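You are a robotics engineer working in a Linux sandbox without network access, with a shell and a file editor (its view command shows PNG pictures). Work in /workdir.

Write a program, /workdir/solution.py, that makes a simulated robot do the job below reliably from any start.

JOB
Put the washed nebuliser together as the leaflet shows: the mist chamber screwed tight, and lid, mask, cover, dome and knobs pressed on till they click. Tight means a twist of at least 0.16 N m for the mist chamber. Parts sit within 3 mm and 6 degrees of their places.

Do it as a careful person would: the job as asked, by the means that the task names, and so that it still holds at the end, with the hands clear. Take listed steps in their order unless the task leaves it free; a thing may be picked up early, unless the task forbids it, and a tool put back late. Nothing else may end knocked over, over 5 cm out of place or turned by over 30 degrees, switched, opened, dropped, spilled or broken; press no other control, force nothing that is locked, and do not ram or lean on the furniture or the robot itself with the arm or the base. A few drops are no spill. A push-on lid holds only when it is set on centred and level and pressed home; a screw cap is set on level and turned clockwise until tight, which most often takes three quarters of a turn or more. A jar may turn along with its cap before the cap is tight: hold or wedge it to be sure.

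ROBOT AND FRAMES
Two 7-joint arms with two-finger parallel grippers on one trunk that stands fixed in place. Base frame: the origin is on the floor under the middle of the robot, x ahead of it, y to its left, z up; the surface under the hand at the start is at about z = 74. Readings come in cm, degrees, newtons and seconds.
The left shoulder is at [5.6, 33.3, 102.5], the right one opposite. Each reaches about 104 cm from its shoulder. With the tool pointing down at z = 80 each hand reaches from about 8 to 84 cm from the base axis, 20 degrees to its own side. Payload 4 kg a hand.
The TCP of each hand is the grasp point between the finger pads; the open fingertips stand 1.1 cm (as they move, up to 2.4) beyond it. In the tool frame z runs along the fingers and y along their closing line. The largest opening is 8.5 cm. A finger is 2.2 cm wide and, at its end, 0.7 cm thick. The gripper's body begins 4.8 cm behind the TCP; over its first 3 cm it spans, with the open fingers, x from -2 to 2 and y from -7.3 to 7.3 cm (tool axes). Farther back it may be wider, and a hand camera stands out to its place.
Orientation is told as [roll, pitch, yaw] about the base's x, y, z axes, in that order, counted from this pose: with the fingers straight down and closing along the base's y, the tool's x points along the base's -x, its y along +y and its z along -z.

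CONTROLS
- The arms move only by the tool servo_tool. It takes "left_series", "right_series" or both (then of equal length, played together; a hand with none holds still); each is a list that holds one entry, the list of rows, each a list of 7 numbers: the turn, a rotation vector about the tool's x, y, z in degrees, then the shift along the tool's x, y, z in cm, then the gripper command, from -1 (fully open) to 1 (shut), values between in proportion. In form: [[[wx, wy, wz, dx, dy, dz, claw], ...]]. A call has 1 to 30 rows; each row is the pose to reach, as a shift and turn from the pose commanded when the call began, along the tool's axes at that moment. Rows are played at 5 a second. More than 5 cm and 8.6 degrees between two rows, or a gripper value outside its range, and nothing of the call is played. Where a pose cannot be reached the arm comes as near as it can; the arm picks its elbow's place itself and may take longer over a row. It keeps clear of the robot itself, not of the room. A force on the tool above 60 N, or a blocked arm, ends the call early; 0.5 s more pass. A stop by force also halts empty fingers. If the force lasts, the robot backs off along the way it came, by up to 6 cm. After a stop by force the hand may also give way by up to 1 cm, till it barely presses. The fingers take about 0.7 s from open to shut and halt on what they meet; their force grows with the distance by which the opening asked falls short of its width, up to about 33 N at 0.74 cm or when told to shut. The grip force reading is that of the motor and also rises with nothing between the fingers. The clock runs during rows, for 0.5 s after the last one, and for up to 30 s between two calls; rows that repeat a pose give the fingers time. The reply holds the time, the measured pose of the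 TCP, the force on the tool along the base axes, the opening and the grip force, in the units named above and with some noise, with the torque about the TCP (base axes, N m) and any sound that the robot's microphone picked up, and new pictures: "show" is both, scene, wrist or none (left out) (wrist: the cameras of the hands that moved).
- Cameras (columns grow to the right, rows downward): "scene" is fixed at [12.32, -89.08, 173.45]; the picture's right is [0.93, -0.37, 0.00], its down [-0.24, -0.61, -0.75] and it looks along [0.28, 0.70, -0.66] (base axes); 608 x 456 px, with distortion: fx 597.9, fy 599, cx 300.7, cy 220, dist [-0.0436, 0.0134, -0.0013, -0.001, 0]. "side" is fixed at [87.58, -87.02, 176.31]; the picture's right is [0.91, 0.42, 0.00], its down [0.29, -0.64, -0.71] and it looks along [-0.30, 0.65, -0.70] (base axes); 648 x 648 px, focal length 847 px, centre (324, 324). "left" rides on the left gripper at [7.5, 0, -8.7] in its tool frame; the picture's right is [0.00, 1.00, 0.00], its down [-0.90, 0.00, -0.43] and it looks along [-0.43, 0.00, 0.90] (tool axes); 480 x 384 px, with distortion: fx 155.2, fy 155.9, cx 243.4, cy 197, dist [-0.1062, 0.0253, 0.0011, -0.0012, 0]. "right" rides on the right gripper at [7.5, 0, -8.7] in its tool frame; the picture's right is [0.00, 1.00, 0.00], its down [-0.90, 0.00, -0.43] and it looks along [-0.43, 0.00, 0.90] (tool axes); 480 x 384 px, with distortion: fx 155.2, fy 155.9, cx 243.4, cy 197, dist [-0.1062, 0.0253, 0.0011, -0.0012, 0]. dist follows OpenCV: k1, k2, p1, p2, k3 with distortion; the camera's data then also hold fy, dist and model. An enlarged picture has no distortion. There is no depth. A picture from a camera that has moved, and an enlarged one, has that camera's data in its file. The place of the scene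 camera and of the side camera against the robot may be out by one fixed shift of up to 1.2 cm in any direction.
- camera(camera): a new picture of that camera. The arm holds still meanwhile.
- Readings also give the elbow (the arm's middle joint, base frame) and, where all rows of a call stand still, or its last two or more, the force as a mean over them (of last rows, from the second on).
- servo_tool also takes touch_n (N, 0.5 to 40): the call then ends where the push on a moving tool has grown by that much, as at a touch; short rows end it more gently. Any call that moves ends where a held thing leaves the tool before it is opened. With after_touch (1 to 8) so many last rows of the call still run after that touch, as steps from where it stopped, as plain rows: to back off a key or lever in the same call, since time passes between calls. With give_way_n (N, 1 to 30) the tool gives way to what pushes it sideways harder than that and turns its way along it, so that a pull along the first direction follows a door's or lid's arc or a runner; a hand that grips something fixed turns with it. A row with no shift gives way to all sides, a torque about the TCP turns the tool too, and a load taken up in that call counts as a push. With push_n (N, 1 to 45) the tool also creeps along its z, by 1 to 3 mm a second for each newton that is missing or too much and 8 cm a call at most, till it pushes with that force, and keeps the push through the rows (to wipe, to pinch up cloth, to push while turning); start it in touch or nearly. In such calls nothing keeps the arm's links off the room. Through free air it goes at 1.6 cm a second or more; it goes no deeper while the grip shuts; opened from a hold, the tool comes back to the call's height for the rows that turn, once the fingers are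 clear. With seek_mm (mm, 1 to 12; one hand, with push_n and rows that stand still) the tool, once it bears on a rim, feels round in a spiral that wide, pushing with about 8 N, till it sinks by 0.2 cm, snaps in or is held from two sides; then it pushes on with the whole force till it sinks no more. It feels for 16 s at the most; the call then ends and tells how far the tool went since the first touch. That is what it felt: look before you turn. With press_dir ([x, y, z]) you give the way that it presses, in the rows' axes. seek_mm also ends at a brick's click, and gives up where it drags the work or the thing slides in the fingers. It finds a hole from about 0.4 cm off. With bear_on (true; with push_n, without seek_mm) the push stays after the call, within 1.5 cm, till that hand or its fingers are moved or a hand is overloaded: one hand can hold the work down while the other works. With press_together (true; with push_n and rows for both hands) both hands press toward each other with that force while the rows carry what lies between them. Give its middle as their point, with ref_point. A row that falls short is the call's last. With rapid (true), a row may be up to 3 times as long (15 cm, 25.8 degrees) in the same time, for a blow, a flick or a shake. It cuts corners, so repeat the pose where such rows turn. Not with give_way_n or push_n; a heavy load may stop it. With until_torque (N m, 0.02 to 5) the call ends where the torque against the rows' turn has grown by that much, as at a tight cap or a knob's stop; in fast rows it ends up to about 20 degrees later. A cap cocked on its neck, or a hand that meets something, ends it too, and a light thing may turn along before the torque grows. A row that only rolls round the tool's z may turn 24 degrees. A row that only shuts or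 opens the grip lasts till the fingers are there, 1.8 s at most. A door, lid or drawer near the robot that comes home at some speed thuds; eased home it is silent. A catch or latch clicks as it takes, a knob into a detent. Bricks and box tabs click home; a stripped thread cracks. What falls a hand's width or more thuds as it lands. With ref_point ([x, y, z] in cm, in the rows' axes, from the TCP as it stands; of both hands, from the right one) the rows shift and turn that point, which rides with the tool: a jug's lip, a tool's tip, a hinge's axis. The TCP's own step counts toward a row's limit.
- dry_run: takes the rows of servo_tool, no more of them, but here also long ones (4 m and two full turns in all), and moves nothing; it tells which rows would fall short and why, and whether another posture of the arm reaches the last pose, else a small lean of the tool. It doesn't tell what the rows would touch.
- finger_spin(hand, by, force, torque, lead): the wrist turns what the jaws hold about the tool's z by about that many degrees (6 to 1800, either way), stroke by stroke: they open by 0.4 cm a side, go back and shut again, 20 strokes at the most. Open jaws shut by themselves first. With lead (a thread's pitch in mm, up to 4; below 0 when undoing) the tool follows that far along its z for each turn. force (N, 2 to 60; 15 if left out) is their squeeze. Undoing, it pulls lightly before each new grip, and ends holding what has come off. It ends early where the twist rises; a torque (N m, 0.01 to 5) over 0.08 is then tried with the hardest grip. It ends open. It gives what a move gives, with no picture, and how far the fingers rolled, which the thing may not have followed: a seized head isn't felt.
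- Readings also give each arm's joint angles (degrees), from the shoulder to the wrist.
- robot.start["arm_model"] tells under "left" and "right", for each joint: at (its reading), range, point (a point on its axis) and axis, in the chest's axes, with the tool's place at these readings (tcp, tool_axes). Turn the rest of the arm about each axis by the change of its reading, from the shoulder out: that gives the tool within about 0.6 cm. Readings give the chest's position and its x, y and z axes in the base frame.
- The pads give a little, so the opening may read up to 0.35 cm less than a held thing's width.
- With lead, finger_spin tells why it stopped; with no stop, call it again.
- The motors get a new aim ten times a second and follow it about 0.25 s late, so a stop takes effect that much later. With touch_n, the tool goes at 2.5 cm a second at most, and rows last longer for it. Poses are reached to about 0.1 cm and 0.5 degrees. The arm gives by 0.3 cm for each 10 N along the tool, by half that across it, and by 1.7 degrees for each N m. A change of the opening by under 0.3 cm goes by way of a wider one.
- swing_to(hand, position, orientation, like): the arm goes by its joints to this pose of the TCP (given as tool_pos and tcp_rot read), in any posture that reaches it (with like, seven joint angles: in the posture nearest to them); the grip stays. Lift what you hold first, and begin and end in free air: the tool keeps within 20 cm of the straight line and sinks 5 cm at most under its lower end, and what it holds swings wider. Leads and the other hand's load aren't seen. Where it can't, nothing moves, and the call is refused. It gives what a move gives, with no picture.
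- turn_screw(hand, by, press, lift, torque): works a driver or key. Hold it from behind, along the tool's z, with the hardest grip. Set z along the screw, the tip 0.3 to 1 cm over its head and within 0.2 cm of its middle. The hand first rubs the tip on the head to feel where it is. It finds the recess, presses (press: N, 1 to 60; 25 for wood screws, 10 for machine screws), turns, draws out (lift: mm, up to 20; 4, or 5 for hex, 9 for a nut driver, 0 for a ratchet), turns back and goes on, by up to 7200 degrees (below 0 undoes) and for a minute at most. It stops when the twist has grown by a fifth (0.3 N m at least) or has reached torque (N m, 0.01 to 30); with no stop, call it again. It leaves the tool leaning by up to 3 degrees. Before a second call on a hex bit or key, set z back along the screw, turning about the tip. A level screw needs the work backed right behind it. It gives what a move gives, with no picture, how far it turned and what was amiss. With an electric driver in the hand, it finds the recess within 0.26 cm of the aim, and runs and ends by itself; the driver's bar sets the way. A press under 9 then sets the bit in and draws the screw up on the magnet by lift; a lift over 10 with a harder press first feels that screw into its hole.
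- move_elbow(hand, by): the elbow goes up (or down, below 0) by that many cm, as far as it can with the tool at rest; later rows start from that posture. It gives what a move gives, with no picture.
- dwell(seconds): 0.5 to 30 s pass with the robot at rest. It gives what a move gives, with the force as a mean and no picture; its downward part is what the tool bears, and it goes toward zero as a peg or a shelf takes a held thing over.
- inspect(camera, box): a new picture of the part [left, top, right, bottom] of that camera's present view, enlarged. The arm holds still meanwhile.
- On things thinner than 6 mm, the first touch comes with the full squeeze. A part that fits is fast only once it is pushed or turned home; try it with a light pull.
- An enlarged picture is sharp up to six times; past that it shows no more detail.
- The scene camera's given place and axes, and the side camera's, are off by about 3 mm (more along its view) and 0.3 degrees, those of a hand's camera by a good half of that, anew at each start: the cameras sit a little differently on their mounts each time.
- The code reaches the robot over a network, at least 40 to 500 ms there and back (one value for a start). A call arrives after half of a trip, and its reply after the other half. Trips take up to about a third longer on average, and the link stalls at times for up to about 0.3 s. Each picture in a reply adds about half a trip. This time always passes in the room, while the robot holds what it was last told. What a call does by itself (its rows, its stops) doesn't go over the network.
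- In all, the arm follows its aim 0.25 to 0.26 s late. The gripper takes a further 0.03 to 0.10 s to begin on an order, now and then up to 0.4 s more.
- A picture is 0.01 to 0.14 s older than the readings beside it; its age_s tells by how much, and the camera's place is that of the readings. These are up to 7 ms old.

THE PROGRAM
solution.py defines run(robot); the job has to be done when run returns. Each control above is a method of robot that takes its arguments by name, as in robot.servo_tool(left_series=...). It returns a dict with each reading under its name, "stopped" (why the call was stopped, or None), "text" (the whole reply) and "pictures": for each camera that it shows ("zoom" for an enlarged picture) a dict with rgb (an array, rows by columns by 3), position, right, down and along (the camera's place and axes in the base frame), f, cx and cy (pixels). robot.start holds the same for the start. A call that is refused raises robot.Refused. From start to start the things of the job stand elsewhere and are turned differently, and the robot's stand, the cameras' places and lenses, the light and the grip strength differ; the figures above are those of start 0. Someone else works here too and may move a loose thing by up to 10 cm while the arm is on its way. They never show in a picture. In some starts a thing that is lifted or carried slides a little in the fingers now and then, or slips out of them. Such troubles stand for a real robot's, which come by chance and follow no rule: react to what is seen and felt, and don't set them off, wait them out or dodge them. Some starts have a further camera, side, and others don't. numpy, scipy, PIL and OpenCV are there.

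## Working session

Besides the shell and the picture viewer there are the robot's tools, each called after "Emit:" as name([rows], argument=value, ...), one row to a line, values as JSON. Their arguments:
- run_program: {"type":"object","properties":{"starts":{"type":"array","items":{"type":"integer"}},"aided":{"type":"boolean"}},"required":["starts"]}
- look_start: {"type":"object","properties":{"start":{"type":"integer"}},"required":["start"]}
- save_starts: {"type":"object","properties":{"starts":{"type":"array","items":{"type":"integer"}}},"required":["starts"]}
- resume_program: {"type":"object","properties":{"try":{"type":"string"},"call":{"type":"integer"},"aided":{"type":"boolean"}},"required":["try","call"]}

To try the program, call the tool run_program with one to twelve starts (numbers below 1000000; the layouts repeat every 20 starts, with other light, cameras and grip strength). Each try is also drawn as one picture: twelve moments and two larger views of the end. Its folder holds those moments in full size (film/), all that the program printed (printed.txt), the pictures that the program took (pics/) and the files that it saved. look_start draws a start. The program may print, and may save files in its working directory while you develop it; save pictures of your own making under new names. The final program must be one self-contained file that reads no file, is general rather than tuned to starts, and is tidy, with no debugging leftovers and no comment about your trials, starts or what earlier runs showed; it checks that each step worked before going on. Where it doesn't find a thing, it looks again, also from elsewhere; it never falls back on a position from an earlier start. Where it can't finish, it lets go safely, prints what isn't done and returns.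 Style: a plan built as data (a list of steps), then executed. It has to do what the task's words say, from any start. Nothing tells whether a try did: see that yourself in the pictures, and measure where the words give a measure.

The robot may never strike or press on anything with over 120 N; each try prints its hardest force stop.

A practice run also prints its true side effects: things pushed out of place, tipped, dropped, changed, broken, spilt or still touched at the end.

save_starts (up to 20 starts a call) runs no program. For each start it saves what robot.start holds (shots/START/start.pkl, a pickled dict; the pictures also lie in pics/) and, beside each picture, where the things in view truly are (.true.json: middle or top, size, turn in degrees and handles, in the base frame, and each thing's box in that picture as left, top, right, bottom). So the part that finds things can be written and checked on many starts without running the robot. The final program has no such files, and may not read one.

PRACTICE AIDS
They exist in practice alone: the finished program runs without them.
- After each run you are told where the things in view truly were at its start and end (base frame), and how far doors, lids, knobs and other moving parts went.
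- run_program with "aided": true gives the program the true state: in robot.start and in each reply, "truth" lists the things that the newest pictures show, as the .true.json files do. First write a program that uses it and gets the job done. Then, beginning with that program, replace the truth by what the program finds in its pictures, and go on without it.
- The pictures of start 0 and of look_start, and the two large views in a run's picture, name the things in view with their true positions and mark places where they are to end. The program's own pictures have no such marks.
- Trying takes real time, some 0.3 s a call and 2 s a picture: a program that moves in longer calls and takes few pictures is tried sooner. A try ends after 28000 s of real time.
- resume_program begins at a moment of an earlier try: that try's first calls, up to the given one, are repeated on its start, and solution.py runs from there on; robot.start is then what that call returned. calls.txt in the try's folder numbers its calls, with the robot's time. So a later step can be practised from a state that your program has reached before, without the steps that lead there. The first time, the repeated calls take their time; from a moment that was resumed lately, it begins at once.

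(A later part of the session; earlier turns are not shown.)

Emit:
run_program(starts=[60,61,62,63,64,65,66,67,68,69])

```text
start 60: the program ran to its end; ended at 793 s after 383 calls; force stops 0; side effects: none; picture: runs/022_start60/film.png
truly, at the start (base frame, cm): nebuliser unit middle [54.4, 5.3, 78.6], turned 82.0 degrees; tank seal middle [52.3, 26.8, 74.7], turned 136.0 degrees; solution cup middle [79.1, 38.1, 75.8], turned 20.0 degrees; splash guard middle [69.3, 30.3, 75.6], turned -176.0 degrees; air duct middle [61.9, -32.8, 76.0], turned 30.0 degrees; air filter middle [72.3, -24.0, 75.0], turned 134.0 degrees; water float middle [49.8, -30.7, 75.2], turned -112.0 degrees; mist chamber middle [72.6, 14.6, 77.7], turned 176.0 degrees; chamber lid middle [39.9, 2.7, 75.7], turned -113.0 degrees; round face mask middle [43.9, 34.3, 76.7], turned 178.0 degrees; filter cover middle [76.5, -9.9, 75.2], turned 8.0 degrees; float dome middle [49.8, -14.2, 75.7], turned -172.0 degrees; control knob middle [40.2, 18.1, 74.9], turned 173.0 degrees; control knob middle [73.1, -1.6, 74.9], turned 45.0 degrees; thumb nut middle [46.5, 49.0, 74.8], turned 90.0 degrees; thumb nut middle [46.5, 55.0, 74.8], turned 90.0 degrees
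truly, at the end (base frame, cm): nebuliser unit middle [54.5, 5.3, 78.6], turned 82.0 degrees; tank seal middle [52.9, -0.7, 83.1], turned 76.0 degrees; solution cup middle [52.9, -0.7, 83.4], turned -131.0 degrees; splash guard middle [52.8, -0.8, 88.7], turned 158.0 degrees; air duct middle [49.7, 6.8, 83.0], turned 82.0 degrees; air filter middle [52.0, 14.1, 82.0], turned 148.0 degrees; water float middle [55.0, 6.3, 82.2], turned -67.0 degrees; mist chamber middle [52.8, -0.7, 85.6], turned 164.0 degrees; chamber lid middle [52.8, -0.7, 90.3], turned 21.0 degrees; round face mask middle [52.8, -0.7, 92.5], turned 147.0 degrees; filter cover middle [52.1, 14.1, 82.3], turned 173.0 degrees; float dome middle [55.0, 6.4, 82.7], turned -155.0 degrees; control knob middle [59.5, 8.2, 81.9], turned -158.0 degrees; control knob middle [59.6, 13.4, 81.9], turned -170.0 degrees; thumb nut middle [46.5, 49.0, 74.8], turned 90.0 degrees; thumb nut middle [46.5, 55.0, 74.8], turned 90.0 degrees
truly, parts that move: monitor switch turns from -10 (shut) to 10 (open) degrees: -10 at the start, -10 to -10 on the way, -10 at the end
The nebuliser is put together.

start 61: the program ran to its end; ended at 896 s after 433 calls; force stops 0; side effects: none; picture: runs/022_start61/film.png
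truly, at the start (base frame, cm): nebuliser unit middle [43.9, -2.8, 78.6], turned -90.0 degrees; tank seal middle [57.6, 10.4, 74.7], turned 89.0 degrees; solution cup middle [40.3, 35.6, 75.8], turned -35.0 degrees; splash guard middle [38.7, 15.6, 75.6], turned -119.0 degrees; air duct middle [30.5, -38.2, 76.0], turned 179.0 degrees; air filter middle [40.5, -30.5, 75.0], turned -140.0 degrees; water float middle [28.8, -24.6, 75.2], turned -69.0 degrees; mist chamber middle [25.4, 28.1, 77.7], turned -144.0 degrees; chamber lid middle [47.4, 25.0, 75.7], turned 18.0 degrees; round face mask middle [27.3, 1.3, 76.7], turned 67.0 degrees; filter cover middle [47.9, -32.7, 75.2], turned 33.0 degrees; float dome middle [40.3, -20.9, 75.7], turned -177.0 degrees; control knob middle [56.1, -0.3, 74.9], turned 76.0 degrees; control knob middle [58.0, -7.8, 74.9], turned -46.0 degrees; nebuliser leaflet middle [73.5, 1.7, 87.3], turned -94.0 degrees; battery pack middle [60.0, -52.0, 80.8], turned -90.0 degrees
truly, at the end (base frame, cm): nebuliser unit middle [43.5, -2.5, 78.6], turned -88.0 degrees; tank seal middle [44.1, 3.7, 83.1], turned -108.0 degrees; solution cup middle [44.0, 3.7, 83.4], turned -80.0 degrees; splash guard middle [44.1, 3.8, 88.7], turned -134.0 degrees; air duct middle [48.5, -3.2, 83.0], turned -88.0 degrees; air filter middle [47.5, -10.7, 82.0], turned -108.0 degrees; water float middle [43.2, -3.8, 82.2], turned 68.0 degrees; mist chamber middle [44.1, 3.7, 85.6], turned -169.0 degrees; chamber lid middle [44.1, 3.7, 90.3], turned -12.0 degrees; round face mask middle [44.1, 3.7, 92.5], turned 82.0 degrees; filter cover middle [47.4, -10.8, 82.3], turned 35.0 degrees; float dome middle [43.2, -3.7, 82.7], turned 141.0 degrees; control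 knob middle [39.9, -11.5, 81.9], turned 108.0 degrees; control knob middle [39.1, -6.3, 81.9], turned -14.0 degrees; winder cheek middle [47.0, 55.0, 76.8], turned -90.0 degrees; thumb nut middle [31.5, 50.0, 74.8], turned 90.0 degrees
tank seal: it did not go in
tank seal: it did not go in
solution cup: it is not where it was seen
The nebuliser is put together.

start 62: the program ran to its end; ended at 665 s after 332 calls; force stops 0; side effects: none; picture: runs/022_start62/film.png
truly, at the start (base frame, cm): nebuliser unit middle [55.1, 0.4, 78.6], turned -80.0 degrees; tank seal middle [42.3, 19.6, 74.7], turned 32.0 degrees; solution cup middle [35.2, 9.1, 75.8], turned 21.0 degrees; splash guard middle [50.6, 31.1, 75.6], turned 21.0 degrees; air duct middle [69.1, 12.4, 76.0], turned 84.0 degrees; air filter middle [37.1, -24.0, 75.0], turned 24.0 degrees; water float middle [47.4, -25.4, 75.2], turned 108.0 degrees; mist chamber middle [52.3, 42.0, 77.7], turned -152.0 degrees; chamber lid middle [52.8, 18.8, 75.7], turned 141.0 degrees; round face mask middle [40.8, 30.8, 76.7], turned 97.0 degrees; filter cover middle [72.8, -23.4, 75.2], turned 167.0 degrees; float dome middle [47.5, -20.8, 75.7], turned -85.0 degrees; control knob middle [53.0, -22.1, 74.9], turned 141.0 degrees; control knob middle [41.4, 2.6, 74.9], turned 83.0 degrees; thumb nut middle [41.5, 49.0, 74.8], turned 90.0 degrees; clamp bar middle [57.0, 48.5, 74.6], turned -90.0 degrees
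truly, at the end (base frame, cm): nebuliser unit middle [55.1, 0.4, 78.6], turned -81.0 degrees; tank seal middle [54.9, 6.6, 83.1], turned 2.0 degrees; solution cup middle [54.9, 6.5, 83.4], turned 36.0 degrees; splash guard middle [55.0, 6.6, 88.7], turned -9.0 degrees; air duct middle [60.2, 0.2, 83.0], turned 99.0 degrees; air filter middle [60.0, -7.3, 82.0], turned 40.0 degrees; water float middle [54.9, -0.8, 82.2], turned 47.0 degrees; mist chamber middle [54.9, 6.6, 85.6], turned 31.0 degrees; chamber lid middle [54.9, 6.6, 90.3], turned 50.0 degrees; round face mask middle [55.0, 6.6, 92.5], turned 68.0 degrees; filter cover middle [60.0, -7.4, 82.3], turned 135.0 degrees; float dome middle [54.9, -0.9, 82.7], turned -72.0 degrees; control knob middle [51.1, -3.9, 81.9], turned 157.0 degrees; control knob middle [52.5, -9.0, 81.9], turned -144.0 degrees; thumb nut middle [41.5, 49.0, 74.8], turned 90.0 degrees; thumb nut middle [41.5, 55.0, 74.8], turned 90.0 degrees
truly, parts that move: monitor switch turns from -10 (shut) to 10 (open) degrees: -10 at the start, -10 to -10 on the way, -10 at the end
The nebuliser is put together.

start 63: the program ran to its end; ended at 724 s after 362 calls; force stops 0; side effects: none; picture: runs/022_start63/film.png
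truly, at the start (base frame, cm): nebuliser unit middle [48.8, -6.3, 78.6], turned -95.0 degrees; tank seal middle [32.7, -16.7, 74.7], turned 11.0 degrees; solution cup middle [40.7, 15.4, 75.8], turned -89.0 degrees; splash guard middle [59.2, 23.1, 75.6], turned -107.0 degrees; air duct middle [32.7, 4.2, 76.0], turned 112.0 degrees; air filter middle [62.3, -18.2, 75.0], turned -135.0 degrees; water float middle [35.8, -25.8, 75.2], turned 72.0 degrees; mist chamber middle [62.9, 9.5, 77.7], turned -82.0 degrees; chamber lid middle [48.9, 15.3, 75.7], turned -154.0 degrees; round face mask middle [49.1, 26.3, 76.7], turned 11.0 degrees; filter cover middle [42.6, -32.3, 75.2], turned 23.0 degrees; float dome middle [55.0, -23.0, 75.7], turned 104.0 degrees; control knob middle [61.1, -9.0, 74.9], turned -49.0 degrees; control knob middle [32.8, -39.1, 74.9], turned -13.0 degrees; clamp bar middle [52.0, 38.5, 74.6], turned -90.0 degrees; thumb nut middle [36.5, 39.0, 74.8], turned 90.0 degrees
truly, at the end (base frame, cm): nebuliser unit middle [48.8, -6.3, 78.6], turned -95.0 degrees; tank seal middle [50.1, -0.2, 83.1], turned 56.0 degrees; solution cup middle [50.1, -0.1, 83.4], turned -89.0 degrees; splash guard middle [50.1, -0.2, 88.7], turned -89.0 degrees; air duct middle [53.7, -7.6, 83.0], turned 86.0 degrees; air filter middle [51.5, -15.0, 82.0], turned 90.0 degrees; water float middle [48.3, -7.5, 82.2], turned 86.0 degrees; mist chamber middle [50.1, -0.2, 85.6], turned 145.0 degrees; chamber lid middle [50.1, -0.2, 90.3], turned -168.0 degrees; round face mask middle [50.1, -0.2, 92.5], turned -4.0 degrees; filter cover middle [51.6, -15.0, 82.3], turned 38.0 degrees; float dome middle [48.3, -7.4, 82.7], turned -121.0 degrees; control knob middle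 [43.9, -9.5, 81.9], turned -19.0 degrees; control knob middle [44.0, -14.7, 81.9], turned 167.0 degrees; thumb nut middle [36.5, 51.0, 74.8], turned 90.0 degrees; thumb nut middle [36.5, 45.0, 74.8], turned 90.0 degrees
The nebuliser is put together.

start 64: the program ran to its end; ended at 595 s after 332 calls; force stops 0; side effects: none; picture: runs/022_start64/film.png
truly, at the start (base frame, cm): nebuliser unit middle [54.0, -2.0, 78.6], turned -90.0 degrees; tank seal middle [48.4, 31.3, 74.7], turned 180.0 degrees; solution cup middle [40.8, -2.8, 75.8], turned 39.0 degrees; splash guard middle [66.3, 27.4, 75.6], turned 46.0 degrees; air duct middle [37.6, -12.5, 76.0], turned 133.0 degrees; air filter middle [50.5, -19.8, 75.0], turned -161.0 degrees; water float middle [48.5, -24.8, 75.2], turned -149.0 degrees; mist chamber middle [67.7, 17.7, 77.7], turned -127.0 degrees; chamber lid middle [67.7, -12.3, 75.7], turned -60.0 degrees; round face mask middle [45.0, 15.5, 76.7], turned 74.0 degrees; filter cover middle [58.0, -32.6, 75.2], turned -28.0 degrees; float dome middle [58.1, -21.2, 75.7], turned -55.0 degrees; control knob middle [35.2, -25.5, 74.9], turned -11.0 degrees; control knob middle [34.2, -2.4, 74.9], turned -119.0 degrees; battery pack middle [70.0, -52.0, 80.8], turned -90.0 degrees
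truly, at the end (base frame, cm): nebuliser unit middle [54.0, -2.0, 78.6], turned -90.0 degrees; tank seal middle [54.8, 4.2, 83.1], turned -150.0 degrees; solution cup middle [54.8, 4.3, 83.4], turned -126.0 degrees; splash guard middle [54.8, 4.3, 88.7], turned 60.0 degrees; air duct middle [59.0, -2.8, 83.0], turned -90.0 degrees; air filter middle [57.6, -10.3, 82.0], turned 153.0 degrees; water float middle [53.6, -3.1, 82.2], turned -135.0 degrees; mist chamber middle [54.8, 4.2, 85.6], turned 89.0 degrees; chamber lid middle [54.8, 4.2, 90.4], turned -58.0 degrees; round face mask middle [54.8, 4.2, 92.7], turned 47.0 degrees; filter cover middle [57.6, -10.4, 82.3], turned -28.0 degrees; float dome middle [53.6, -3.2, 82.7], turned -71.0 degrees; control knob middle [49.4, -5.6, 81.9], turned 4.0 degrees; control knob middle [50.0, -10.8, 81.9], turned -104.0 degrees; thumb nut middle [41.5, 50.0, 74.8], turned 90.0 degrees; thumb nut middle [41.5, 44.0, 74.8], turned 90.0 degrees
face mask: it did not click
The nebuliser is put together.

start 65: the program ran to its end; ended at 694 s after 350 calls; force stops 0; side effects: none; picture: runs/022_start65/film.png
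truly, at the start (base frame, cm): nebuliser unit middle [57.6, -6.0, 78.6], turned 88.0 degrees; tank seal middle [65.2, 13.8, 74.7], turned 54.0 degrees; solution cup middle [38.7, 25.5, 75.8], turned 156.0 degrees; splash guard middle [40.1, 17.5, 75.6], turned 13.0 degrees; air duct middle [56.9, -36.5, 76.0], turned 94.0 degrees; air filter middle [55.8, -26.5, 75.0], turned 4.0 degrees; water float middle [43.4, -14.5, 75.2], turned -27.0 degrees; mist chamber middle [59.2, 27.9, 77.7], turned -54.0 degrees; chamber lid middle [48.0, 16.4, 75.7], turned 90.0 degrees; round face mask middle [38.3, 6.7, 76.7], turned -37.0 degrees; filter cover middle [47.8, -26.3, 75.2], turned -113.0 degrees; float dome middle [65.0, -43.7, 75.7], turned -143.0 degrees; control knob middle [42.4, -3.3, 74.9], turned -167.0 degrees; control knob middle [39.9, -20.0, 74.9], turned 39.0 degrees; thumb nut middle [36.5, 39.0, 74.8], turned 90.0 degrees; clamp bar middle [52.0, 38.5, 74.6], turned -90.0 degrees
truly, at the end (base frame, cm): nebuliser unit middle [57.6, -6.0, 78.6], turned 88.0 degrees; tank seal middle [56.7, -12.1, 83.1], turned 70.0 degrees; solution cup middle [56.7, -12.1, 83.4], turned 125.0 degrees; splash guard middle [56.6, -12.2, 88.7], turned -32.0 degrees; air duct middle [52.7, -4.9, 83.0], turned -92.0 degrees; air filter middle [54.3, 2.4, 82.0], turned 65.0 degrees; water float middle [58.1, -4.8, 82.2], turned 32.0 degrees; mist chamber middle [56.6, -12.2, 85.6], turned -46.0 degrees; chamber lid middle [56.7, -12.2, 90.3], turned 61.0 degrees; round face mask middle [56.7, -12.2, 92.5], turned -67.0 degrees; filter cover middle [54.3, 2.5, 82.3], turned -99.0 degrees; float dome middle [58.1, -4.8, 82.7], turned -172.0 degrees; control knob middle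 [61.9, 2.7, 81.9], turned 73.0 degrees; control knob middle [62.3, -2.5, 81.9], turned 53.0 degrees; thumb nut middle [36.5, 51.0, 74.8], turned 90.0 degrees; thumb nut middle [36.5, 45.0, 74.8], turned 90.0 degrees
The nebuliser is put together.

start 66: the program ran to its end; ended at 701 s after 356 calls; force stops 0; side effects: none; picture: runs/022_start66/film.png
truly, at the start (base frame, cm): nebuliser unit middle [43.2, -7.3, 78.6], turned -99.0 degrees; tank seal middle [27.7, -10.0, 74.7], turned 147.0 degrees; solution cup middle [57.1, 30.2, 75.8], turned -4.0 degrees; splash guard middle [36.8, -24.5, 75.6], turned 170.0 degrees; air duct middle [63.7, -30.8, 76.0], turned 101.0 degrees; air filter middle [48.7, -33.5, 75.0], turned -177.0 degrees; water float middle [58.8, -37.8, 75.2], turned 21.0 degrees; mist chamber middle [36.3, 12.4, 77.7], turned -51.0 degrees; chamber lid middle [36.7, 27.5, 75.7], turned 7.0 degrees; round face mask middle [49.6, 16.9, 76.7], turned -21.0 degrees; filter cover middle [61.5, -2.8, 75.2], turned 135.0 degrees; float dome middle [56.0, -20.5, 75.7], turned 133.0 degrees; control knob middle [25.0, -19.9, 74.9], turned -151.0 degrees; control knob middle [22.7, -34.3, 74.9], turned -99.0 degrees; battery pack middle [60.0, -57.0, 80.8], turned -90.0 degrees; black plug middle [44.6, -61.0, 74.7], turned -90.0 degrees
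truly, at the end (base frame, cm): nebuliser unit middle [43.1, -7.3, 78.6], turned -99.0 degrees; tank seal middle [44.9, -1.3, 83.1], turned 73.0 degrees; solution cup middle [44.9, -1.3, 83.4], turned -3.0 degrees; splash guard middle [44.8, -1.3, 88.7], turned 140.0 degrees; air duct middle [48.0, -9.0, 83.0], turned -99.0 degrees; air filter middle [45.4, -16.2, 82.0], turned -146.0 degrees; water float middle [42.6, -8.4, 82.2], turned 51.0 degrees; mist chamber middle [44.9, -1.3, 85.6], turned 117.0 degrees; chamber lid middle [44.9, -1.3, 90.3], turned -23.0 degrees; round face mask middle [44.9, -1.3, 92.5], turned -53.0 degrees; filter cover middle [45.4, -16.2, 82.3], turned 105.0 degrees; float dome middle [42.6, -8.4, 82.7], turned 148.0 degrees; control knob middle [38.1, -10.2, 81.9], turned -177.0 degrees; control knob middle [37.9, -15.4, 81.9], turned 161.0 degrees; winder cheek middle [47.0, 50.0, 76.8], turned -90.0 degrees; winder cheek middle [47.0, 56.0, 76.8], turned -90.0 degrees
The nebuliser is put together.

start 67: the program ran to its end; ended at 672 s after 366 calls; force stops 0; side effects: none; picture: runs/022_start67/film.png
truly, at the start (base frame, cm): nebuliser unit middle [54.2, -10.1, 78.6], turned -115.0 degrees; tank seal middle [31.8, 22.9, 74.7], turned -89.0 degrees; solution cup middle [41.7, 14.7, 75.8], turned 166.0 degrees; splash guard middle [36.5, -11.0, 75.6], turned 11.0 degrees; air duct middle [35.5, -34.9, 76.0], turned -112.0 degrees; air filter middle [47.5, -60.5, 75.0], turned 130.0 degrees; water float middle [38.4, -16.9, 75.2], turned 178.0 degrees; mist chamber middle [60.4, 15.2, 77.7], turned -124.0 degrees; chamber lid middle [35.7, 3.0, 75.7], turned 58.0 degrees; round face mask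 middle [50.8, 13.2, 76.7], turned 118.0 degrees; filter cover middle [56.8, -48.9, 75.2], turned 86.0 degrees; float dome middle [43.4, -44.5, 75.7], turned 141.0 degrees; control knob middle [29.5, -13.2, 74.9], turned 165.0 degrees; control knob middle [55.9, -40.4, 74.9], turned -161.0 degrees; thumb nut middle [36.5, 29.0, 74.8], turned 90.0 degrees; clamp bar middle [52.0, 28.5, 74.6], turned -90.0 degrees
truly, at the end (base frame, cm): nebuliser unit middle [54.2, -10.1, 78.6], turned -115.0 degrees; tank seal middle [57.6, -4.8, 83.1], turned -16.0 degrees; solution cup middle [57.6, -4.8, 83.4], turned 164.0 degrees; splash guard middle [57.5, -4.9, 88.7], turned 11.0 degrees; air duct middle [58.3, -13.1, 83.0], turned -115.0 degrees; air filter middle [54.0, -19.3, 82.0], turned 131.0 degrees; water float middle [53.4, -11.0, 82.2], turned -122.0 degrees; mist chamber middle [57.5, -4.9, 85.6], turned 74.0 degrees; chamber lid middle [57.5, -4.9, 90.3], turned 74.0 degrees; round face mask middle [57.5, -4.9, 92.5], turned 117.0 degrees; filter cover middle [53.9, -19.3, 82.3], turned 56.0 degrees; float dome middle [53.3, -11.1, 82.7], turned 176.0 degrees; control knob middle [48.5, -11.5, 81.9], turned 150.0 degrees; control knob middle [46.9, -16.4, 81.9], turned 169.0 degrees; thumb nut middle [36.5, 47.0, 74.8], turned 90.0 degrees; thumb nut middle [36.5, 41.0, 74.8], turned 90.0 degrees
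float dome: it is not where it was seen
The nebuliser is put together.

start 68: the program ran to its end; ended at 658 s after 363 calls; force stops 0; side effects: none; picture: runs/022_start68/film.png
truly, at the start (base frame, cm): nebuliser unit middle [47.7, -4.3, 78.6], turned -92.0 degrees; tank seal middle [50.1, 19.6, 74.7], turned -94.0 degrees; solution cup middle [60.5, 34.2, 75.8], turned 24.0 degrees; splash guard middle [32.4, 3.2, 75.6], turned -40.0 degrees; air duct middle [43.7, -33.4, 76.0], turned -174.0 degrees; air filter middle [34.6, -9.8, 75.0], turned -139.0 degrees; water float middle [56.6, -18.8, 75.2], turned -4.0 degrees; mist chamber middle [37.0, 32.8, 77.7], turned -116.0 degrees; chamber lid middle [59.7, 18.6, 75.7], turned 12.0 degrees; round face mask middle [46.1, 30.1, 76.7], turned -166.0 degrees; filter cover middle [53.7, -26.3, 75.2], turned -40.0 degrees; float dome middle [60.2, -11.4, 75.7], turned -86.0 degrees; control knob middle [39.7, -28.0, 74.9], turned 4.0 degrees; control knob middle [39.0, -21.9, 74.9], turned -140.0 degrees; nebuliser leaflet middle [75.6, -12.9, 87.3], turned -92.0 degrees
truly, at the end (base frame, cm): nebuliser unit middle [47.8, -4.3, 78.6], turned -92.0 degrees; tank seal middle [48.8, 1.8, 83.1], turned 123.0 degrees; solution cup middle [48.7, 1.8, 83.4], turned 54.0 degrees; splash guard middle [48.8, 1.8, 88.7], turned -25.0 degrees; air duct middle [52.7, -5.4, 83.0], turned -91.0 degrees; air filter middle [51.2, -12.8, 82.0], turned -124.0 degrees; water float middle [47.3, -5.5, 82.2], turned -3.0 degrees; mist chamber middle [48.7, 1.8, 85.6], turned 37.0 degrees; chamber lid middle [48.7, 1.8, 90.3], turned 42.0 degrees; round face mask middle [48.7, 1.8, 92.5],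 turned 163.0 degrees; filter cover middle [51.1, -12.8, 82.3], turned -41.0 degrees; float dome middle [47.3, -5.5, 82.7], turned -56.0 degrees; control knob middle [43.1, -7.8, 81.9], turned 78.0 degrees; control knob middle [43.5, -13.0, 81.9], turned -139.0 degrees; winder cheek middle [47.0, 55.0, 76.8], turned -90.0 degrees; thumb nut middle [31.5, 50.0, 74.8], turned 90.0 degrees
water float: it is not where it was seen
tank seal: it left the fingers
The nebuliser is put together.

start 69: the program ran to its end; ended at 630 s after 342 calls; force stops 0; side effects: none; picture: runs/022_start69/film.png
truly, at the start (base frame, cm): nebuliser unit middle [48.9, -5.4, 78.6], turned -92.0 degrees; tank seal middle [41.3, 17.2, 74.7], turned 39.0 degrees; solution cup middle [51.0, 23.1, 75.8], turned 88.0 degrees; splash guard middle [57.2, 13.6, 75.6], turned 134.0 degrees; air duct middle [71.3, -36.4, 76.0], turned -109.0 degrees; air filter middle [41.0, -27.4, 75.0], turned -47.0 degrees; water float middle [48.9, -24.0, 75.2], turned 94.0 degrees; mist chamber middle [65.1, -1.1, 77.7], turned -135.0 degrees; chamber lid middle [60.7, 28.7, 75.7], turned -21.0 degrees; round face mask middle [31.9, 3.0, 76.7], turned 19.0 degrees; filter cover middle [65.3, -11.6, 75.2], turned 89.0 degrees; float dome middle [58.6, -21.5, 75.7], turned -177.0 degrees; control knob middle [62.7, -36.7, 74.9], turned 17.0 degrees; control knob middle [48.1, -32.5, 74.9], turned 174.0 degrees; battery pack middle [65.0, -52.0, 80.8], turned -90.0 degrees; black plug middle [49.6, -56.0, 74.7], turned -90.0 degrees
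truly, at the end (base frame, cm): nebuliser unit middle [48.9, -5.4, 78.6], turned -92.0 degrees; tank seal middle [49.9, 0.8, 83.1], turned 23.0 degrees; solution cup middle [50.0, 0.7, 83.4], turned 75.0 degrees; splash guard middle [49.9, 0.7, 88.7], turned 119.0 degrees; air duct middle [53.9, -6.3, 83.0], turned -91.0 degrees; air filter middle [52.3, -13.9, 82.0], turned -46.0 degrees; water float middle [48.5, -6.6, 82.2], turned 160.0 degrees; mist chamber middle [49.9, 0.8, 85.6], turned 62.0 degrees; chamber lid middle [49.9, 0.8, 90.3], turned -6.0 degrees; round face mask middle [49.9, 0.8, 92.5], turned 35.0 degrees; filter cover middle [52.3, -13.8, 82.3], turned 44.0 degrees; float dome middle [48.5, -6.5, 82.7], turned -133.0 degrees; control knob middle [44.7, -14.0, 81.9], turned 45.0 degrees; control knob middle [44.2, -8.8, 81.9], turned -158.0 degrees; thumb nut middle [36.5, 50.0, 74.8], turned 90.0 degrees; thumb nut middle [36.5, 44.0, 74.8], turned 90.0 degrees
The nebuliser is put together.
```

```bash
cd /workdir; ls; ls runs | tail -30; wc -l src/* solution.py; cat runs/022_start64/printed.txt; cat runs/022_start64/calls.txt | tail -120
```

```text
build.sh
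dev
final.sh
old
pics
runs
shots
solution.py
src
start0
v
016_start18
017_start12
017_start14
017_start18
018_start12
018_start14
018_start18
019_start1
019_start2
019_start3
019_start4
020_start40
020_start53
020_start55
020_start56
020_start57
020_start59
021_start42
021_start48
021_start49
022_start60
022_start61
022_start62
022_start63
022_start64
022_start65
022_start66
022_start67
022_start68
022_start69
    86 src/a_head.py
   203 src/b_shapes.py
    77 src/c_things.py
   325 src/d_vision.py
   209 src/e_hand.py
   198 src/f_bench.py
   478 src/g_job.py
    47 src/z_dev.py
  1558 solution.py
  3181 total
face mask: it did not click
The nebuliser is put together.
213 364.3 s servo_tool
214 365.5 s servo_tool
215 366.7 s servo_tool
216 367.9 s servo_tool
217 369.1 s servo_tool
218 370.3 s servo_tool
219 374.1 s servo_tool
220 375.9 s servo_tool
221 377.7 s servo_tool
222 378.9 s servo_tool
223 380.5 s servo_tool
224 380.6 s inspect
225 385.1 s servo_tool
226 388.7 s servo_tool
227 390.3 s servo_tool
228 390.4 s inspect
229 391.9 s servo_tool
230 394.3 s servo_tool
231 395.7 s servo_tool
232 395.8 s inspect
233 398.5 s servo_tool
234 398.6 s inspect
235 399.9 s inspect
236 401.5 s servo_tool
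237 402.7 s servo_tool
238 407.3 s servo_tool
239 409.1 s servo_tool
240 410.9 s servo_tool
241 454.3 s finger_spin
242 455.3 s servo_tool
243 457.1 s servo_tool
244 457.2 s inspect
245 461.9 s servo_tool
246 465.1 s servo_tool
247 465.2 s inspect
248 466.4 s servo_tool
249 468.1 s servo_tool
250 469.3 s servo_tool
251 470.7 s servo_tool
252 470.8 s inspect
253 473.9 s servo_tool
254 473.9 s inspect
255 474.7 s inspect
256 476.2 s servo_tool
257 477.4 s servo_tool
258 478.6 s servo_tool
259 479.8 s servo_tool
260 481.0 s servo_tool
261 482.3 s servo_tool
262 486.3 s servo_tool
263 488.1 s servo_tool
264 490.1 s servo_tool
265 491.3 s servo_tool
266 492.9 s servo_tool
267 493.0 s inspect
268 496.9 s servo_tool
269 500.7 s servo_tool
270 503.7 s servo_tool
271 503.8 s inspect
272 505.3 s servo_tool
273 507.2 s servo_tool
274 508.4 s servo_tool
275 509.6 s servo_tool
276 511.0 s servo_tool
277 511.1 s inspect
278 514.0 s servo_tool
279 514.1 s inspect
280 515.2 s inspect
281 516.7 s servo_tool
282 517.9 s servo_tool
283 519.1 s servo_tool
284 520.3 s servo_tool
285 521.5 s servo_tool
286 524.5 s servo_tool
287 526.3 s servo_tool
288 528.1 s servo_tool
289 529.3 s servo_tool
290 531.0 s servo_tool
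291 531.0 s inspect
292 535.6 s servo_tool
293 539.2 s servo_tool
294 541.7 s servo_tool
295 541.8 s inspect
296 543.1 s servo_tool
297 545.0 s servo_tool
298 546.4 s servo_tool
299 546.4 s inspect
300 549.4 s servo_tool
301 549.5 s inspect
302 550.5 s inspect
303 552.1 s servo_tool
304 553.3 s servo_tool
305 554.5 s servo_tool
306 558.4 s servo_tool
307 560.2 s servo_tool
308 562.0 s servo_tool
309 563.8 s servo_tool
310 565.6 s servo_tool
311 568.4 s servo_tool
312 568.4 s inspect
313 571.6 s servo_tool
314 571.7 s inspect
315 572.8 s inspect
316 574.5 s servo_tool
317 575.7 s servo_tool
318 579.4 s servo_tool
319 581.2 s servo_tool
320 583.0 s servo_tool
321 584.2 s servo_tool
322 585.8 s servo_tool
323 585.9 s inspect
324 587.7 s servo_tool
325 587.8 s inspect
326 589.7 s inspect
327 590.1 s inspect
328 590.5 s inspect
329 590.9 s inspect
330 591.2 s inspect
331 591.5 s inspect
332 595.2 s servo_tool
```

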